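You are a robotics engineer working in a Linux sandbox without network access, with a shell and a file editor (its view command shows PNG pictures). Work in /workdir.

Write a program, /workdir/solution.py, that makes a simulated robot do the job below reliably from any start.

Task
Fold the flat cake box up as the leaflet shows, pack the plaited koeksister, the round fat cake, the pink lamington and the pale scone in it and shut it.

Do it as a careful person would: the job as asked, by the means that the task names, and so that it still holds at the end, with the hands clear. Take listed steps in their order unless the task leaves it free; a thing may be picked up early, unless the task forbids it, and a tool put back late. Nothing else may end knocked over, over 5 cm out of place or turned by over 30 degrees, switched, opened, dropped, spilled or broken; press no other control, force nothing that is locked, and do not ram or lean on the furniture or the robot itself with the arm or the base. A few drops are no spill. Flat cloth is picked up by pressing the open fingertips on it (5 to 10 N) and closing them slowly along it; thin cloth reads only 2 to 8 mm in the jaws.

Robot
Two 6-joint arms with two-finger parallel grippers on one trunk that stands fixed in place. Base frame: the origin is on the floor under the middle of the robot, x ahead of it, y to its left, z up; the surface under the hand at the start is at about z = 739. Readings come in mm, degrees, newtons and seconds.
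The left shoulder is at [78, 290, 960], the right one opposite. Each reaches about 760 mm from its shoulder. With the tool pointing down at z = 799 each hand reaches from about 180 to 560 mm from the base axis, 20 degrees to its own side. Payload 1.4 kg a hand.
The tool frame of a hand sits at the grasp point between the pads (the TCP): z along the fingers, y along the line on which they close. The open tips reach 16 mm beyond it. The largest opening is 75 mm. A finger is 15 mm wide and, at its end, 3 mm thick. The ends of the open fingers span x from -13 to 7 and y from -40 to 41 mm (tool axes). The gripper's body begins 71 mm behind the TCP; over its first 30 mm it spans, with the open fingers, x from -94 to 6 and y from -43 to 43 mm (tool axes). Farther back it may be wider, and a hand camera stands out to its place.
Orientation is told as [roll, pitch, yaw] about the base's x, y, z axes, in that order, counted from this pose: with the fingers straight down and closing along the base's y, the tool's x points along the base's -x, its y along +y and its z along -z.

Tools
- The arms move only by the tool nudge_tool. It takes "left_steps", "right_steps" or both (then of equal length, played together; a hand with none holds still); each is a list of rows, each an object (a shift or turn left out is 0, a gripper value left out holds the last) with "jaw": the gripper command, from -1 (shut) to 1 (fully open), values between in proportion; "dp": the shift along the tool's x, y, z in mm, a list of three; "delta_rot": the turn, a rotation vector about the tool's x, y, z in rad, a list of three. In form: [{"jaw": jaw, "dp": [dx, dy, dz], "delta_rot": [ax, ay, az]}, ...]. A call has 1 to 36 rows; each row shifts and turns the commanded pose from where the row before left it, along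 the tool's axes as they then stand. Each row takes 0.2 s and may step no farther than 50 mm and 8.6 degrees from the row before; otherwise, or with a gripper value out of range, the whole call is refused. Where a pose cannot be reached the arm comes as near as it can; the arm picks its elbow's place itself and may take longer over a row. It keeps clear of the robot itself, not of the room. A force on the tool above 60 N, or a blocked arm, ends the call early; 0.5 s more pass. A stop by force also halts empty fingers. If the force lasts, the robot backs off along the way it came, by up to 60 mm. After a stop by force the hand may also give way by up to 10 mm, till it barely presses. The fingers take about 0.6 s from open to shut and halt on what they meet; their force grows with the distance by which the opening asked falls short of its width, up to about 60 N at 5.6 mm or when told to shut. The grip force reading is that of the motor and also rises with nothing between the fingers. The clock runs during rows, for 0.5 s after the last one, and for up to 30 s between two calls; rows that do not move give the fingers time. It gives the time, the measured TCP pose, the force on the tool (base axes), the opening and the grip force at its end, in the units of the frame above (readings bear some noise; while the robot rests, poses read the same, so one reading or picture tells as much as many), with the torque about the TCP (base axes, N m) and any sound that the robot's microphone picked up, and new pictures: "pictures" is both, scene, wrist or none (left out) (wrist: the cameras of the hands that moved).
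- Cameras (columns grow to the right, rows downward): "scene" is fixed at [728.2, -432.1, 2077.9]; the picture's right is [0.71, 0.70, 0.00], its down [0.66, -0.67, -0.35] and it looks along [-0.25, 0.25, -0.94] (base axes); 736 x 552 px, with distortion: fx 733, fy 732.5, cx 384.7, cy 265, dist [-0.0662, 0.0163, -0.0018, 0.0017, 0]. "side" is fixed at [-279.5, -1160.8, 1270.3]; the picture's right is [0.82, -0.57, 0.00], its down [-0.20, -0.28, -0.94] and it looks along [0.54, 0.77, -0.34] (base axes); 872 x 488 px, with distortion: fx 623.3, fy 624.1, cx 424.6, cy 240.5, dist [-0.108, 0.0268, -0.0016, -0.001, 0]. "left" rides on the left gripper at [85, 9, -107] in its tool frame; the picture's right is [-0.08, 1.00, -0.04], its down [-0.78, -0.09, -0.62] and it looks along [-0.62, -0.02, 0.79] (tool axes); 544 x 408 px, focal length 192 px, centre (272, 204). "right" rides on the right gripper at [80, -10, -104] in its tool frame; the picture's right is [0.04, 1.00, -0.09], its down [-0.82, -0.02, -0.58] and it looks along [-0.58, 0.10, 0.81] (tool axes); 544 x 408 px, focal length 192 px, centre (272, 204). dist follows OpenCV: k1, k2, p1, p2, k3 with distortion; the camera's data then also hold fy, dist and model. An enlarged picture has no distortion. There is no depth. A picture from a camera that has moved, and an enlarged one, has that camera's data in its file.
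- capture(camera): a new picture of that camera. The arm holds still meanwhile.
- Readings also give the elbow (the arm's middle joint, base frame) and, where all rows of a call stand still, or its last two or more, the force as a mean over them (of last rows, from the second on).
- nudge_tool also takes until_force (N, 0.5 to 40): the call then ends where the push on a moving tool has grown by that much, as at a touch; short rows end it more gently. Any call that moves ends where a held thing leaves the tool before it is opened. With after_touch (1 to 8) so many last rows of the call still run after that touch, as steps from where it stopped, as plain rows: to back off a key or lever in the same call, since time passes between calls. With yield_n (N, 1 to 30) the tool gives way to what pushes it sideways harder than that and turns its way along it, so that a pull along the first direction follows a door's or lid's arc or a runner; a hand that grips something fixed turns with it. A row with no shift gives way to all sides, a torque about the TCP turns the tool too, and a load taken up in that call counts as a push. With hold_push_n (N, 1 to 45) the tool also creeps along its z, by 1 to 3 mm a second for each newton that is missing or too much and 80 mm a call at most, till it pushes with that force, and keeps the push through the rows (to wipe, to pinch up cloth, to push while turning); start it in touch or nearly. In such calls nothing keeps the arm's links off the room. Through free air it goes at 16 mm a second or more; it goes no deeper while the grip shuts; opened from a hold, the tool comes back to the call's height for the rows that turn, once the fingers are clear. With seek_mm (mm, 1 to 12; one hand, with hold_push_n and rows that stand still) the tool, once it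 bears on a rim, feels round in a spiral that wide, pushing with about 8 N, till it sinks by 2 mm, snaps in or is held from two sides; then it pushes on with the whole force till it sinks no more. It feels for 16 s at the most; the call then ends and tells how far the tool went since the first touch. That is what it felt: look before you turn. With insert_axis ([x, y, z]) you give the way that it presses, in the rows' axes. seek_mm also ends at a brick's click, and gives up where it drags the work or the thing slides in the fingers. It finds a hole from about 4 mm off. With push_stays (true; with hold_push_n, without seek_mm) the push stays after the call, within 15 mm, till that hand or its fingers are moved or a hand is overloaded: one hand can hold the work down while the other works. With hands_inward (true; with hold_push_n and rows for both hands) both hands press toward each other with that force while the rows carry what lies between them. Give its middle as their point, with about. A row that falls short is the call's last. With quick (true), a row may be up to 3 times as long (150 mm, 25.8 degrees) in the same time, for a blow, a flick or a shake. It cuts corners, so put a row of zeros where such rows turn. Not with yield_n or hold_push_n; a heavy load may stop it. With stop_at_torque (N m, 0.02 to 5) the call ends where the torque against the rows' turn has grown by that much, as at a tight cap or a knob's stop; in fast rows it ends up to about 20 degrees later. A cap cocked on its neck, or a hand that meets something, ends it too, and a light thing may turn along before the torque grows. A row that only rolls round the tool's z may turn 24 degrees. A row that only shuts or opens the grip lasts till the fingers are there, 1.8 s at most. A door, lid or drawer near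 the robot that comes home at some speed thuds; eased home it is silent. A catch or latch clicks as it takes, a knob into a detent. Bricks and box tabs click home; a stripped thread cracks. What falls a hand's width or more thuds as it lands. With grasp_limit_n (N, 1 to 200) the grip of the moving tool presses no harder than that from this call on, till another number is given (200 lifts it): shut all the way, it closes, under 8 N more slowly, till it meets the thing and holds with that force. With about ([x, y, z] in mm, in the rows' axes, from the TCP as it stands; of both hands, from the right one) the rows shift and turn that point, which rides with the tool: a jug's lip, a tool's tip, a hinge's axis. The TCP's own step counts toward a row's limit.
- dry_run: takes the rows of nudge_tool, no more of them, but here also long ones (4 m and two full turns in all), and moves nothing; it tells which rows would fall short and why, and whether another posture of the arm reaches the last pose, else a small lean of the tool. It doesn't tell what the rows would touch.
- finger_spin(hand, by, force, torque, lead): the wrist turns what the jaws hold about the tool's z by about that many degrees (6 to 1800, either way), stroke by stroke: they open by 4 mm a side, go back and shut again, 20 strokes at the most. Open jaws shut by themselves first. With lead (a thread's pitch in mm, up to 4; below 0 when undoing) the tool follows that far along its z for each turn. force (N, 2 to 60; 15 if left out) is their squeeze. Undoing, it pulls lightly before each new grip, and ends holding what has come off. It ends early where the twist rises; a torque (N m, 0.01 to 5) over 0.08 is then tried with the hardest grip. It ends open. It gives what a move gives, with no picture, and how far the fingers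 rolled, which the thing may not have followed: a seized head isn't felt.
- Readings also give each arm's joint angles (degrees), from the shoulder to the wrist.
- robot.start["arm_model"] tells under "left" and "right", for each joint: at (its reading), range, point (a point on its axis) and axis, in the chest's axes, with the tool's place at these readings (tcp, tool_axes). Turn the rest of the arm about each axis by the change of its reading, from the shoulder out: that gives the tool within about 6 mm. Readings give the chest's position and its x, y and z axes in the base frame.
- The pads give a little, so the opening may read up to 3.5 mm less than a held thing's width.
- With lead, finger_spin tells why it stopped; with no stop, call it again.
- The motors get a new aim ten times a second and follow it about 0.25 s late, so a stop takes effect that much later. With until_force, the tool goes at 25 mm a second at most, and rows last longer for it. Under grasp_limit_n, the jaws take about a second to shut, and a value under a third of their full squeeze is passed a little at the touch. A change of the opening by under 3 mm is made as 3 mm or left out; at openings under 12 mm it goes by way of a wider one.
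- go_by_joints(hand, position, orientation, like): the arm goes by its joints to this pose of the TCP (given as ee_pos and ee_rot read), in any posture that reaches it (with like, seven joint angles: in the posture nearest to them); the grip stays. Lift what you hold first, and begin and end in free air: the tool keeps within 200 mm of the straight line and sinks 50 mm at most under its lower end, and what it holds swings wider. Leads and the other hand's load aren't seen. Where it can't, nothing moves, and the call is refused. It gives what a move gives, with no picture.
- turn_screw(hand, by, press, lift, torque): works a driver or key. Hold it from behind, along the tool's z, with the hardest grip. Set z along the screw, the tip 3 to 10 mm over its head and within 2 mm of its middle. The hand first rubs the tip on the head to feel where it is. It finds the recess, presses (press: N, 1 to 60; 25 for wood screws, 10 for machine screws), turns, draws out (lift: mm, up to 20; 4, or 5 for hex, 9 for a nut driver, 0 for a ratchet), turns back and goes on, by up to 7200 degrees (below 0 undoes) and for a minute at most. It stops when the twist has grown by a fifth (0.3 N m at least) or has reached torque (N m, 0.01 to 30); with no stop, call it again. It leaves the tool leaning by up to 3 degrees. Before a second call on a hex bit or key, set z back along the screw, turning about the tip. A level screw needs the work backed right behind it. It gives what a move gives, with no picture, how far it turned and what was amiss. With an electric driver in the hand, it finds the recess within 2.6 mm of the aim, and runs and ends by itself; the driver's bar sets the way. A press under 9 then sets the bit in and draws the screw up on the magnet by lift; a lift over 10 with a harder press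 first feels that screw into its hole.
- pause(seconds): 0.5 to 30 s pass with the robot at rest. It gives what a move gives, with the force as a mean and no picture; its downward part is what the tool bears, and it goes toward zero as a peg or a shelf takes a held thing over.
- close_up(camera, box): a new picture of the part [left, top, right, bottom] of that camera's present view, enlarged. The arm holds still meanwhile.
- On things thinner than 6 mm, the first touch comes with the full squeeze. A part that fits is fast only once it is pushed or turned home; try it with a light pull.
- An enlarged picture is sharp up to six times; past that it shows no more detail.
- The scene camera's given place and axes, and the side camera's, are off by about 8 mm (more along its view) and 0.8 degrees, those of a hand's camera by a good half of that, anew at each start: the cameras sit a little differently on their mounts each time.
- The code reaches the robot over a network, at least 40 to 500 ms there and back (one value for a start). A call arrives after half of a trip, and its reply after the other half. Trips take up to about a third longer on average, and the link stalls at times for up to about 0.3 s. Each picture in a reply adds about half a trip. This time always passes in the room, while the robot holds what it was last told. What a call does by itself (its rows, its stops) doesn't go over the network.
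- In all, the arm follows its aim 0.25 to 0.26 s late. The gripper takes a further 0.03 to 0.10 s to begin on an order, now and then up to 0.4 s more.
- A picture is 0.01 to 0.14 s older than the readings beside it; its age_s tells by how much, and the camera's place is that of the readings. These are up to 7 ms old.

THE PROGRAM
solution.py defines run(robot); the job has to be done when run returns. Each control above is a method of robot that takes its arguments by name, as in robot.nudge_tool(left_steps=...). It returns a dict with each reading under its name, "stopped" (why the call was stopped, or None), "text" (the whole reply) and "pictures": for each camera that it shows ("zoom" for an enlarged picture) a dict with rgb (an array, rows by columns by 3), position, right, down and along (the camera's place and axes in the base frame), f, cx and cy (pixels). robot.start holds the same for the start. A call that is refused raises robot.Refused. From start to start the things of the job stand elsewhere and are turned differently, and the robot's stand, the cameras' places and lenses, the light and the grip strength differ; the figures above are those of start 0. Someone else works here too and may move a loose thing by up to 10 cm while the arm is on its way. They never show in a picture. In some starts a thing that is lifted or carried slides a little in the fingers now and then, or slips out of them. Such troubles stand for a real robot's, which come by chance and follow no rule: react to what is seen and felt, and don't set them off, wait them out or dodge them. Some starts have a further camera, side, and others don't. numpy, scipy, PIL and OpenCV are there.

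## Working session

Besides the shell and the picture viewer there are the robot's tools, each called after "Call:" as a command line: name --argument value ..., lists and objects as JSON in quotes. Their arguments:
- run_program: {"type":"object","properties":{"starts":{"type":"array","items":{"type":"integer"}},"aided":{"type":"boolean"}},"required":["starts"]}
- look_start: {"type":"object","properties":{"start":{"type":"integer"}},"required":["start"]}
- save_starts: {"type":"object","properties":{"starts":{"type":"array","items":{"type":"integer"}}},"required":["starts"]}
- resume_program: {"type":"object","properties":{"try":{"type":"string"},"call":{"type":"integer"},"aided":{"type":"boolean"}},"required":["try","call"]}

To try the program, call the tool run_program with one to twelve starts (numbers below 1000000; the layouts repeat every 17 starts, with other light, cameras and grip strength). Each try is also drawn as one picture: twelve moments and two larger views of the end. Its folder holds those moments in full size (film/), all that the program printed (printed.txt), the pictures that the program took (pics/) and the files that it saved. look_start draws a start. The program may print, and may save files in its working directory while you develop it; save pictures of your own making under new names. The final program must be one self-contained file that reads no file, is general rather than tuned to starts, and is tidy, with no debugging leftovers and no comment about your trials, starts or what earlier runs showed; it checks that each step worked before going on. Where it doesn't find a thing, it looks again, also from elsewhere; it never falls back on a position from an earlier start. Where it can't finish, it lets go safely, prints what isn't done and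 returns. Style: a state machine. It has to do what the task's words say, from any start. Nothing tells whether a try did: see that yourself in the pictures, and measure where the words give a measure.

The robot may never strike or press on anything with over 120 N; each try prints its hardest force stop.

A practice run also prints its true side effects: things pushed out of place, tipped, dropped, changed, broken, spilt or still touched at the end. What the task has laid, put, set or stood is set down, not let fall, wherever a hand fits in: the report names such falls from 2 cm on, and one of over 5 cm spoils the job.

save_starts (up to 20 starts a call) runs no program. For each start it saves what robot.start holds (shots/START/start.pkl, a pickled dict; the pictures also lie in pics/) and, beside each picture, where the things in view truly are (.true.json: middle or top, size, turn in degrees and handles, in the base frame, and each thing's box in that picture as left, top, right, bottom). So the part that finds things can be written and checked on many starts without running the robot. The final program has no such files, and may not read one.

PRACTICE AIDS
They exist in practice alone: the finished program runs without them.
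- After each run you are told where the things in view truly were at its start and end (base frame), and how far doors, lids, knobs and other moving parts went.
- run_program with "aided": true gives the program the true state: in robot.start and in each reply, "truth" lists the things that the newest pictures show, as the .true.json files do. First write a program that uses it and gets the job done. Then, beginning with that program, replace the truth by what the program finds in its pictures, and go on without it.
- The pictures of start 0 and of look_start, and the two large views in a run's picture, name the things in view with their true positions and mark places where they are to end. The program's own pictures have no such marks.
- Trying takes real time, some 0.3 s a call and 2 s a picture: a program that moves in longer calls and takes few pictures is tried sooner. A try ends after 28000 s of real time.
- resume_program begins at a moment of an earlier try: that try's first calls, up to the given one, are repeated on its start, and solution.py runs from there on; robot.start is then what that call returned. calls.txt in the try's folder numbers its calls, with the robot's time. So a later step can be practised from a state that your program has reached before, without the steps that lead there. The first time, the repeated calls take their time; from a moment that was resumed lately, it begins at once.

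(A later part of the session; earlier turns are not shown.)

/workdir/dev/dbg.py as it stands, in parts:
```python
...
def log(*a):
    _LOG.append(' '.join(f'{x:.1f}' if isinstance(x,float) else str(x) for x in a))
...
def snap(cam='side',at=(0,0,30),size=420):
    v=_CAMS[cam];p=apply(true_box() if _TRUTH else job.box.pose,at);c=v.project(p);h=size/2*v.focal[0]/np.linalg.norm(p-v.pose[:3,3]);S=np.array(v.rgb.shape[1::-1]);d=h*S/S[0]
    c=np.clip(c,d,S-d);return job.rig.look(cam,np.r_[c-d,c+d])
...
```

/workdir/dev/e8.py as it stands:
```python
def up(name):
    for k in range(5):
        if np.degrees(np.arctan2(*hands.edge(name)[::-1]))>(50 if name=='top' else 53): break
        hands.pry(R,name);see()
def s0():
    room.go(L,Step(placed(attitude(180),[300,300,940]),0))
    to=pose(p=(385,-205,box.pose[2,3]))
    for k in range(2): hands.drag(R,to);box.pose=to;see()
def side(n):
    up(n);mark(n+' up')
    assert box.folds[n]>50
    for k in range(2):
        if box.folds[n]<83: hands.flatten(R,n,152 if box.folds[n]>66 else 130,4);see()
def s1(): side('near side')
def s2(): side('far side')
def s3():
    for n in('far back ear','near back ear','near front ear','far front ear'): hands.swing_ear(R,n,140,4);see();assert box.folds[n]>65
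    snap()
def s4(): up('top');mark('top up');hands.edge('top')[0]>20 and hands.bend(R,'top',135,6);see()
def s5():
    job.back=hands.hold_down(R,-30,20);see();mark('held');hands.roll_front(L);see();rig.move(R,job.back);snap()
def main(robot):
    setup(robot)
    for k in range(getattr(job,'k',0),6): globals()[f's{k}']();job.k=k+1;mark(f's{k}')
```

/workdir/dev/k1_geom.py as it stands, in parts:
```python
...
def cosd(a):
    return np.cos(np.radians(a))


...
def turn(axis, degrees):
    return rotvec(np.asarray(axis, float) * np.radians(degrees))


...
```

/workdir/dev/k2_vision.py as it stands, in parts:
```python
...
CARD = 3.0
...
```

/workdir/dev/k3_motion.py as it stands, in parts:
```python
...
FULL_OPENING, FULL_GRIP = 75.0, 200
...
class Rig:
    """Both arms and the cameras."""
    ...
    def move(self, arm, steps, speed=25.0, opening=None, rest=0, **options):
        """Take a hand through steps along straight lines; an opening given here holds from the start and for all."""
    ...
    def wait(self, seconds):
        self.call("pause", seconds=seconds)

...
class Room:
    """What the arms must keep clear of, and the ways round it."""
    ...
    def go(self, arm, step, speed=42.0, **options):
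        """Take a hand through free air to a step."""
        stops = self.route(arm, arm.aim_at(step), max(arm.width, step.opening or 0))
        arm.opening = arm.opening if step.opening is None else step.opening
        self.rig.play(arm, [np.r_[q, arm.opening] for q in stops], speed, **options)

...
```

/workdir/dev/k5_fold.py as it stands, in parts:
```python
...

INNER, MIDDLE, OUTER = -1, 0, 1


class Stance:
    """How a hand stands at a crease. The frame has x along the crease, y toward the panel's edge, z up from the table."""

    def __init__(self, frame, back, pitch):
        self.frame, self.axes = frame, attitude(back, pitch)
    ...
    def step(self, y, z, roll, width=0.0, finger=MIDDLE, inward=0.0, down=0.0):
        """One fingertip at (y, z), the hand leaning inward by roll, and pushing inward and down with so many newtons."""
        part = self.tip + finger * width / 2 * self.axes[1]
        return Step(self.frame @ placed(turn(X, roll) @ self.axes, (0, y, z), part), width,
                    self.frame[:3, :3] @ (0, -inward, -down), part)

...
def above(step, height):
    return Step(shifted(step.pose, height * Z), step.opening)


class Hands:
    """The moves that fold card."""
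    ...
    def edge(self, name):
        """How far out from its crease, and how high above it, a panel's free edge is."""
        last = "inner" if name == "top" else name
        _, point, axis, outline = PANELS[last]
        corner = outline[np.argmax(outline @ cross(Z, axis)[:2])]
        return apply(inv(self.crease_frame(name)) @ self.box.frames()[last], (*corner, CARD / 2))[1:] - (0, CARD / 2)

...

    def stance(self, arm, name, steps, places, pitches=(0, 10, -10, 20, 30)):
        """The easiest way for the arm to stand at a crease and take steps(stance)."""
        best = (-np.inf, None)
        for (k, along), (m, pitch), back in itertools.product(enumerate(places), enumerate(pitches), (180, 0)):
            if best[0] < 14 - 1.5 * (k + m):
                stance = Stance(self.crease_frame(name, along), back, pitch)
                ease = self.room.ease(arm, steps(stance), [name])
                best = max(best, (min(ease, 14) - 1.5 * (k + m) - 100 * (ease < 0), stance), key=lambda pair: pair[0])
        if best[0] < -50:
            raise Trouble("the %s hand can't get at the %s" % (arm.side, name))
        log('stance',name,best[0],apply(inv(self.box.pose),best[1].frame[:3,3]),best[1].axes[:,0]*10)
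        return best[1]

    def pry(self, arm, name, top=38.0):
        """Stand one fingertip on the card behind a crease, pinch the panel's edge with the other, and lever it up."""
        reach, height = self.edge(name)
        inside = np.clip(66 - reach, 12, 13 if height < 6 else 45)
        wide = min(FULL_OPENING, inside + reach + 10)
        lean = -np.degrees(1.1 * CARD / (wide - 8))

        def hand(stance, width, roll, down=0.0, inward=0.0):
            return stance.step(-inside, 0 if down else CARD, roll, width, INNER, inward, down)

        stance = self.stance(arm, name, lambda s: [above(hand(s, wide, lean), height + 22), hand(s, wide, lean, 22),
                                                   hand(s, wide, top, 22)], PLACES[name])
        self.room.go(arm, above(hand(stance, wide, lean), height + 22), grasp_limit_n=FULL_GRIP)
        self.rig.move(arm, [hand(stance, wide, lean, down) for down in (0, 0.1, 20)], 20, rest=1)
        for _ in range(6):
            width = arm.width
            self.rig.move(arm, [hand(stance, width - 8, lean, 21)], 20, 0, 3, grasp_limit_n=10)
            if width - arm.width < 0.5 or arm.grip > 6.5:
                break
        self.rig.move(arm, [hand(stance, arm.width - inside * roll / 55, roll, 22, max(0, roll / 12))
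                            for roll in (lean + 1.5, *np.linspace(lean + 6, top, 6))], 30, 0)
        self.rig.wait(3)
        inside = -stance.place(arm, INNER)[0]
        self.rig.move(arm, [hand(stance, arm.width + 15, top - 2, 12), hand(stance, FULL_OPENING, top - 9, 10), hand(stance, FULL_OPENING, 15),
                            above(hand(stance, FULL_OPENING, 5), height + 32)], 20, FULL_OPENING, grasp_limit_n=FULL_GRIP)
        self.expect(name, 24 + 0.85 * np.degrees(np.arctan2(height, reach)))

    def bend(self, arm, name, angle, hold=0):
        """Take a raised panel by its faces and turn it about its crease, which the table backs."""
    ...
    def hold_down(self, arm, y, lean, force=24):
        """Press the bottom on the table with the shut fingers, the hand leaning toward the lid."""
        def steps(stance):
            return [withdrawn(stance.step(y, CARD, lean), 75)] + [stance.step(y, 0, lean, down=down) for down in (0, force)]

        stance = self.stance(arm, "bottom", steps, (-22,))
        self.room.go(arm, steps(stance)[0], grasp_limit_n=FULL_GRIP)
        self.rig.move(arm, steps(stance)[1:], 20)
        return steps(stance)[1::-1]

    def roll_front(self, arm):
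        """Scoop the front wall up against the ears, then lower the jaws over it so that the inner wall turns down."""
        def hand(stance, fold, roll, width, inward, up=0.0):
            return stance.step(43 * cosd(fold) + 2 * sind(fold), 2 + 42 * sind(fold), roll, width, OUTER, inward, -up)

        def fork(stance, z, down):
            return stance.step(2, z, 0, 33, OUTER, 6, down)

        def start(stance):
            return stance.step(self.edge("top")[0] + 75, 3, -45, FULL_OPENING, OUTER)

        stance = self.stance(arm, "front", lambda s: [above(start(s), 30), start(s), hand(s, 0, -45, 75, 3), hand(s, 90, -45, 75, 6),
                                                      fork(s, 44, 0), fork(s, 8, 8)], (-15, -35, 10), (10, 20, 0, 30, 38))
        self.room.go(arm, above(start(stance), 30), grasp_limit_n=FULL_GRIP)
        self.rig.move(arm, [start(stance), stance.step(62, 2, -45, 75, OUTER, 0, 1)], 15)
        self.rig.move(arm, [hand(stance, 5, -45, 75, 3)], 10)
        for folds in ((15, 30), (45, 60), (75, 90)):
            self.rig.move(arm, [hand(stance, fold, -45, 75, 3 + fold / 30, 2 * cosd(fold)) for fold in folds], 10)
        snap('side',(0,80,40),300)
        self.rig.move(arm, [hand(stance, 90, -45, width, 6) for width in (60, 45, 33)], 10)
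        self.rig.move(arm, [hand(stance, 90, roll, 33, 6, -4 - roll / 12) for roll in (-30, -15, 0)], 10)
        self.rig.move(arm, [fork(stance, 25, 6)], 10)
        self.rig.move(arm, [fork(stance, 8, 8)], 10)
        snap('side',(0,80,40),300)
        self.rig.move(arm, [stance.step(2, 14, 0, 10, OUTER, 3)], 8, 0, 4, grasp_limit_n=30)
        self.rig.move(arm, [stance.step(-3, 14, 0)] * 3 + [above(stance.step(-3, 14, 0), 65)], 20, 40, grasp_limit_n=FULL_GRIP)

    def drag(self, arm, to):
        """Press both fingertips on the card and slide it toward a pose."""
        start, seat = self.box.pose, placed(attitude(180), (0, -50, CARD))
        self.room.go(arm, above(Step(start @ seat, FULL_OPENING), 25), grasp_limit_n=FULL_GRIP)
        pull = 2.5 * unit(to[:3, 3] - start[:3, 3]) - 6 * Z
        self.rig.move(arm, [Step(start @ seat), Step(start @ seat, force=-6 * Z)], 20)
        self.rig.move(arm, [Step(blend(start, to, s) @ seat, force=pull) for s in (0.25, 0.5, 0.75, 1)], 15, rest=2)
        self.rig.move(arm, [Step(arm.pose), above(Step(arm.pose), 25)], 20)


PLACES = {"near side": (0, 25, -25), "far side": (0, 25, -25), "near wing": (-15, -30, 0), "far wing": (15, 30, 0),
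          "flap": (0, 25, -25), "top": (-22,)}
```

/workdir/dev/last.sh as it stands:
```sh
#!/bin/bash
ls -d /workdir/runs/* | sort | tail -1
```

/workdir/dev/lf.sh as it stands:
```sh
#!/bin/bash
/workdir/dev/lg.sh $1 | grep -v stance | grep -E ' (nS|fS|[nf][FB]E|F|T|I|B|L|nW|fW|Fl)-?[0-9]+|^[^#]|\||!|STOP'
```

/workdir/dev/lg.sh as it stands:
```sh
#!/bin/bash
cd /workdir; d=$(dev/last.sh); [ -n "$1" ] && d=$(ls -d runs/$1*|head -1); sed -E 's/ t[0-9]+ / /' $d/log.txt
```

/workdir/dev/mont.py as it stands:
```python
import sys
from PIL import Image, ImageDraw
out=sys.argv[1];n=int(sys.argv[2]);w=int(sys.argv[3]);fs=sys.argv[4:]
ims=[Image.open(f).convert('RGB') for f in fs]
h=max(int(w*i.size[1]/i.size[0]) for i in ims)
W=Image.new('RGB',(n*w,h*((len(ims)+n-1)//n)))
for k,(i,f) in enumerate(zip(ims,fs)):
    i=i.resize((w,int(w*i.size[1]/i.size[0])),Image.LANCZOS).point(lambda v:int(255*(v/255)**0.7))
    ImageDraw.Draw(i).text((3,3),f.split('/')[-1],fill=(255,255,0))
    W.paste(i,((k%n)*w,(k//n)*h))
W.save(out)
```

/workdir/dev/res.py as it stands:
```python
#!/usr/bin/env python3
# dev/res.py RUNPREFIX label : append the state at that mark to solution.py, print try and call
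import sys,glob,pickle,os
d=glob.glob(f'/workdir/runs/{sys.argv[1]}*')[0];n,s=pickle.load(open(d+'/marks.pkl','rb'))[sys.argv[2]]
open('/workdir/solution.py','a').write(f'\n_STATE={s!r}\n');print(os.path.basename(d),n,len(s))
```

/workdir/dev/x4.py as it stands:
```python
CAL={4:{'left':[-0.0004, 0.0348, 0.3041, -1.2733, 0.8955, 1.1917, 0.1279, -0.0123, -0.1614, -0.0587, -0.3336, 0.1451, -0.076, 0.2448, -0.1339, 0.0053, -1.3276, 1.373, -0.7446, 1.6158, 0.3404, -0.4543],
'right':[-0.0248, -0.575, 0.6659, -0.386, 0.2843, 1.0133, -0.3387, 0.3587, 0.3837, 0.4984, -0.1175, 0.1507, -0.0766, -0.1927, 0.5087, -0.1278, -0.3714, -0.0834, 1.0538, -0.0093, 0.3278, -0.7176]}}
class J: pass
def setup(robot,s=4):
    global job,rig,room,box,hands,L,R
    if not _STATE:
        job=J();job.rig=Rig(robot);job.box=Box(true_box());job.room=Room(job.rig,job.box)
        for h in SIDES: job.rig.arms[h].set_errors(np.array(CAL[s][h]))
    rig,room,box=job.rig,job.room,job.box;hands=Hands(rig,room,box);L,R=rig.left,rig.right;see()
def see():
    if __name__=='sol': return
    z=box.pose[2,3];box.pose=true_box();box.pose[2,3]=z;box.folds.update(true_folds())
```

View /workdir/pics/m.png

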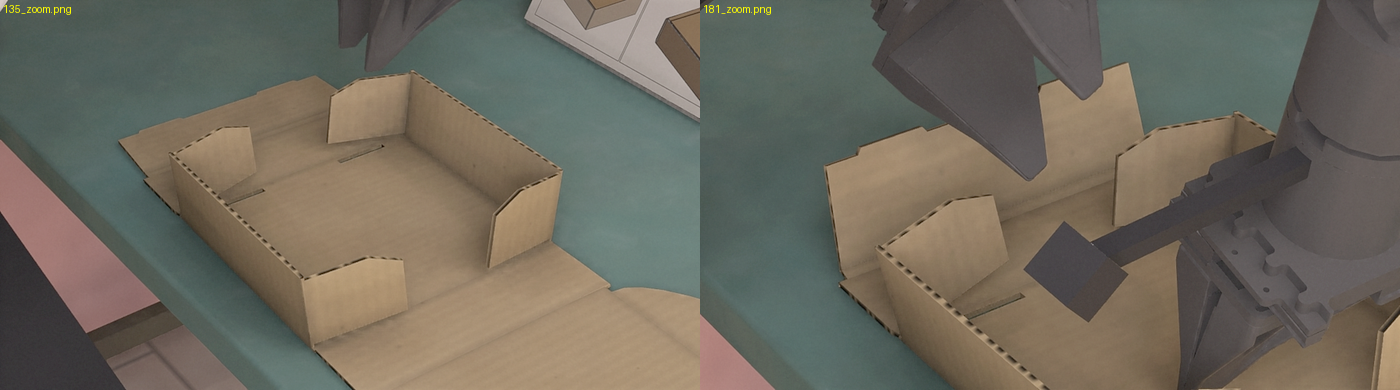

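```bash
cd /workdir
python3 - <<'E'
p='/workdir/dev/k5_fold.py';s=open(p).read()
a=s.index("    def roll_front(");b=s.index("    def drag(")
s=s[:a]+'''    def roll_front(self, arm):
        """Scoop the front wall up against the ears, then lower the jaws over it so that the inner wall turns down."""
        def hand(stance, fold, roll=-45, width=FULL_OPENING, inward=0.0, up=0.0, at=(40, -2)):
            _, y, z = turn(X, fold) @ (0, *at)
            return stance.step(y, z + CARD / 2, roll, width, OUTER, inward, -up)

        def fork(stance, z, down):
            return stance.step(2, z, 0, 33, OUTER, 6, down)

        def start(stance):
            return stance.step(75, 10, -45, FULL_OPENING, OUTER)

        stance = self.stance(arm, "front", lambda s: [above(start(s), 30), start(s), hand(s, 10), hand(s, 90, inward=6),
                                                      fork(s, 44, 0), fork(s, 8, 8)], (-15, -35, 10), (10, 20, 0, 30, 38))
        self.room.go(arm, above(start(stance), 30), grasp_limit_n=FULL_GRIP)
        self.rig.move(arm, [start(stance), hand(stance, 0, at=(62, 8)), hand(stance, 0, inward=4, at=(60, 8))], 15)
        self.rig.move(arm, [hand(stance, fold, inward=4, at=(60, 8)) for fold in (15, 30, 45)], 10)
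        self.rig.wait(3)
        self.rig.move(arm, [hand(stance, 25, at=(66, 8)), start(stance)], 15)
        self.rig.move(arm, [hand(stance, 15)], 10)
        for folds in ((25, 35), (45, 60), (75, 90)):
            self.rig.move(arm, [hand(stance, fold, inward=2 + fold / 22, up=2 * cosd(fold)) for fold in folds], 10)
        snap('side',(0,80,40),300)
        self.rig.move(arm, [hand(stance, 90, -45, width, 6) for width in (60, 45, 33)], 10)
        self.rig.move(arm, [hand(stance, 90, roll, 33, 6, -4 - roll / 12) for roll in (-30, -15, 0)], 10)
        self.rig.move(arm, [fork(stance, 25, 6)], 10)
        self.rig.move(arm, [fork(stance, 8, 8)], 10)
        snap('side',(0,80,40),300)
        self.rig.move(arm, [stance.step(2, 14, 0, 10, OUTER, 3)], 8, 0, 4, grasp_limit_n=30)
        self.rig.move(arm, [stance.step(-3, 14, 0)] * 3 + [above(stance.step(-3, 14, 0), 65)], 20, 40, grasp_limit_n=FULL_GRIP)

'''+s[b:]
s=s.replace("def stance(self, arm, name, steps, places, pitches=(0, 10, -10, 20, 30)):","def stance(self, arm, name, steps):")
s=s.replace('''        best = (-np.inf, None)
        for (k, along)''','''        (places, pitches), best = STANCES[name], (-np.inf, None)
        for (k, along)''')
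s=s.replace(", PLACES[name])",")").replace(", (-22,))",")").replace(", (-15, -35, 10), (10, 20, 0, 30, 38))",")")
s=s[:s.index("PLACES = {")].rstrip()+"\n"
s=s.replace('''INNER, MIDDLE, OUTER = -1, 0, 1
''','''INNER, MIDDLE, OUTER = -1, 0, 1
PITCHES = (0, 10, -10, 20, 30)
# For each crease: the places along it, and the pitches of the hand, from which to choose.
STANCES = {"near side": ((0, 25, -25), PITCHES), "far side": ((0, 25, -25), PITCHES), "flap": ((0, 25, -25), PITCHES),
           "near wing": ((-15, -30, 0), PITCHES), "far wing": ((15, 30, 0), PITCHES), "top": ((0,), (23,)),
           "bottom": ((-22,), PITCHES), "front": ((0, -25, 25), (10, 20, 0, 30, 38))}
''')
open(p,'w').write(s)
p='/workdir/dev/e8.py';s=open(p).read()
s=s.replace("(50 if name=='top' else 53)","(32 if name=='top' else 53)").replace("hands.edge('top')[0]>20 and hands.bend(R,'top',135,6)","hands.bend(R,'top',138,6)")
open(p,'w').write(s)
E
dev/mk.sh dev/x4.py dev/e8.py; dev/res.py 027 s3; python3 dev/fake.py; grep -v '^#' /tmp/fake/log.txt | tail -3
```

```text
027_start4 101 6212
stance front 10.6 [ 0.  81.5  0. ] [-9.4  0.  -3.4]
== s5 143 cpu 1.0
== end 143 cpu 1.0
```

Call:
resume_program --try "027_start4" --call 101 --aided true

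```text
start 4: the program ran to its end; ended at 360 s after 40 calls; force stops 0; side effects: none; picture: runs/028_start4/film.png
truly, at the start (base frame, mm): flat cake box middle [428.0, -132.0, 735.0], turned -179.0 degrees; plaited koeksister middle [394.0, 350.0, 748.0], turned -134.0 degrees; flat cake box inside top [428.0, -134.0, 737.0], turned -179.0 degrees; round fat cake middle [446.0, 316.0, 752.0], turned 173.0 degrees; pink lamington middle [529.0, 281.0, 751.0], turned 37.0 degrees; pale scone middle [607.0, 281.0, 752.0], turned 91.0 degrees; flat cake box right front ear middle [314.0, -28.0, 735.0], turned to -0.0 degrees (shut 90.0, open 0.0); flat cake box right side middle [316.0, -135.0, 735.0], turned to 0.0 degrees (shut 90.0, open 0.0); flat cake box front wall middle [425.0, -25.0, 735.0], turned to -0.0 degrees (shut 90.0, open 0.0); flat cake box wall top middle [425.0, 4.0, 735.0], turned to -0.0 degrees (shut 90.0, open 0.0); flat cake box inner wall middle [424.0, 32.0, 735.0], turned to -0.0 degrees (shut 90.0, open 0.0); flat cake box right back ear middle [319.0, -242.0, 735.0], turned to 0.0 degrees (shut 90.0, open 0.0); flat cake box back wall middle [431.0, -239.0, 735.0], turned to -0.0 degrees (shut 90.0, open 0.0); flat cake box left front ear middle [537.0, -22.0, 735.0], turned to -0.0 degrees (shut 90.0, open 0.0); flat cake box left side middle [540.0, -129.0, 735.0], turned to 0.0 degrees (shut 90.0, open 0.0); enamel cake tray middle [509.0, 306.0, 740.0], turned -106.0 degrees
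truly, at the end (base frame, mm): flat cake box middle [397.0, -199.0, 735.0], turned -178.0 degrees; plaited koeksister middle [394.0, 350.0, 748.0], turned -134.0 degrees; flat cake box inside top [397.0, -200.0, 737.0], turned -178.0 degrees; round fat cake middle [446.0, 316.0, 752.0], turned 173.0 degrees; pink lamington middle [529.0, 281.0, 751.0], turned 37.0 degrees; pale scone middle [607.0, 281.0, 752.0], turned 91.0 degrees; flat cake box right front ear middle [331.0, -110.0, 763.0], turned to 64.7 degrees (shut 90.0, open 0.0); flat cake box right back ear middle [339.0, -284.0, 763.0], turned to 79.1 degrees (shut 90.0, open 0.0); flat cake box back wall middle [401.0, -306.0, 735.0], turned to -0.0 degrees (shut 90.0, open 0.0); flat cake box front wall middle [393.0, -91.0, 736.0], turned to 0.2 degrees (shut 90.0, open 0.0); flat cake box left back ear middle [461.0, -279.0, 764.0], turned to 80.4 degrees (shut 90.0, open 0.0); flat cake box inner wall middle [392.0, -46.0, 757.0], turned to 59.9 degrees (shut 90.0, open 0.0); flat cake box left front ear middle [455.0, -114.0, 764.0], turned to 80.5 degrees (shut 90.0, open 0.0); flat cake box wall top middle [392.0, -62.0, 736.0], turned to -1.6 degrees (shut 90.0, open 0.0); flat cake box right side middle [308.0, -202.0, 761.0], turned to 84.5 degrees (shut 90.0, open 0.0); flat cake box left side middle [487.0, -196.0, 761.0], turned to 82.8 degrees (shut 90.0, open 0.0)
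truly, parts that move: flat cake box right front ear turns from 90 (shut) to 0 (open) degrees: -0 at the start, -7.4 to 139.5 on the way, 64.7 at the end; flat cake box right side turns from 90 (shut) to 0 (open) degrees: 0 at the start, 0 to 85.8 on the way, 84.5 at the end; flat cake box front wall turns from 90 (shut) to 0 (open) degrees: -0 at the start, -0.1 to 1.1 on the way, 0.2 at the end; flat cake box wall top turns from 90 (shut) to 0 (open) degrees: -0 at the start, -2.9 to 9.8 on the way, -1.6 at the end; flat cake box inner wall turns from 90 (shut) to 0 (open) degrees: -0 at the start, -0 to 132.2 on the way, 59.9 at the end; flat cake box right back ear turns from 90 (shut) to 0 (open) degrees: 0 at the start, -7.9 to 137.3 on the way, 79.1 at the end; flat cake box back wall turns from 90 (shut) to 0 (open) degrees: -0 at the start, -0.4 to 0.3 on the way, -0 at the end; flat cake box left front ear turns from 90 (shut) to 0 (open) degrees: -0 at the start, -8.1 to 139.9 on the way, 80.5 at the end
```

```bash
cd /workdir; dev/lf.sh | sed '/== held/q'; dev/lg.sh | sed -n '/== held/,$p'; python3 dev/mont.py pics/m.png 3 560 $(ls $(dev/last.sh)/pics/*zoom.png | tail -3)
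```

```text
#102 r[6 158 27] F[0 1 4] w75 |392,-196 y2 nS85 fS83 nFE81 fFE81 nBE79 fBE81
#104 r[6 155 4] F[-2 0 23] w69 g8 |392,-194 y2
#105 r[1 143 23] F[-1 1 26] w61 g8 T10 I48
#106 T8 I49
#107 r[7 159 43] F[0 -1 -1] w74 |392,-195 y2 T1 I24
#110 r[7 152 4] F[-3 -1 23] w67 g8 |392,-193 y2
#111 r[2 137 19] F[-1 3 24] w49 g6 T2 I84
#112 T0 I80
#113 r[8 165 61] F[0 0 -4] w74 |391,-193 y2 I44
== top up 113 cpu 0.6
#116 r[7 147 20] F[3 5 -1] w2 g56 |393,-206 y2 T4 I62
#117 r[4 128 15] F[1 -1 6] w2 g29 |398,-201 y2 T6 I132
#119 r[4 142 20] F[-4 -6 2] w2 g29 |397,-199 y2 T2 I87
#120 r[-22 141 71] F[7 4 -2] w50 I77
== s4 120 cpu 0.7
== held 122 cpu 0.8
== held 122 cpu 0.8
stance front 11.0 [-25.   81.5   0. ] [-9.4  0.  -3.4]
#123 l[-22 131 66] F[4 -1 2] w75
#124 l[-22 115 40] F[-1 5 0] w75 F1 I89
#125 l[-21 81 86] F[-1 0 -2] w75 F0 T1 I82
#126 I77
#127 l[-17 128 45] F[0 -1 2] w75 T-3 I36
#128 l[-19 94 40] F[-1 2 2] w75 I46
#129 l[-17 67 80] F[-3 5 0] w75 T-2 I60
#130 l[-19 53 94] F[-4 5 1] w75
#131 l[-22 30 102] F[-1 2 2] w75
#133 l[-22 45 84] F[1 -4 1] w33
#134 l[-24 30 41] F[-8 15 1] w33
#135 l[-29 32 13] F[-9 16 2] w33
#136 l[-29 33 6] F[5 -8 6] w33
#138 l[-20 55 23] F[0 -1 0] w0
#139 l[-19 80 79] F[8 -14 -1] w40 nFE65
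#140 r[-21 -54 73] F[-7 1 -1] w0 g43
== s5 141 cpu 1.1
== end 141 cpu 1.1
```

View /workdir/pics/m.png

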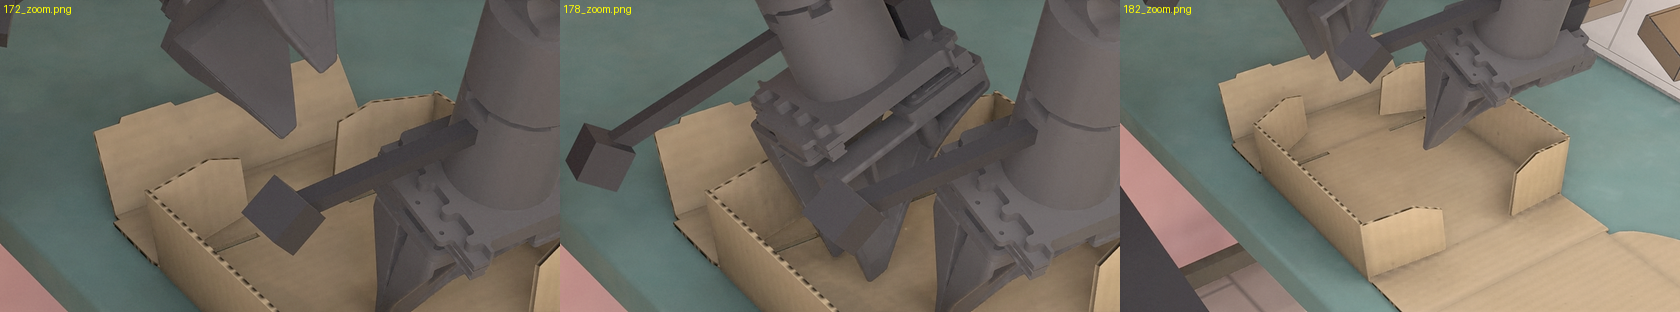

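```bash
cd /workdir && ls dev && wc -l dev/*.py && cat dev/mk.sh
```

```text
cal.pkl
dbg.py
e8.py
fake.py
feas.py
k1_geom.py
k2_vision.py
k3_motion.py
k5_fold.py
last.sh
lf.sh
lg.sh
mk.sh
mont.py
off.py
old
res.py
x4.py
   64 dev/dbg.py
   24 dev/e8.py
   30 dev/fake.py
   14 dev/feas.py
  192 dev/k1_geom.py
  255 dev/k2_vision.py
  263 dev/k3_motion.py
  227 dev/k5_fold.py
   11 dev/mont.py
   25 dev/off.py
    5 dev/res.py
   12 dev/x4.py
 1122 total
#!/bin/bash
# dev/mk.sh exp.py : build solution.py from library + debug hooks + experiment (defines main(robot))
cd /workdir; cat dev/k[0-9]*_*.py dev/dbg.py "$@" > solution.py; python3 -m py_compile solution.py
```

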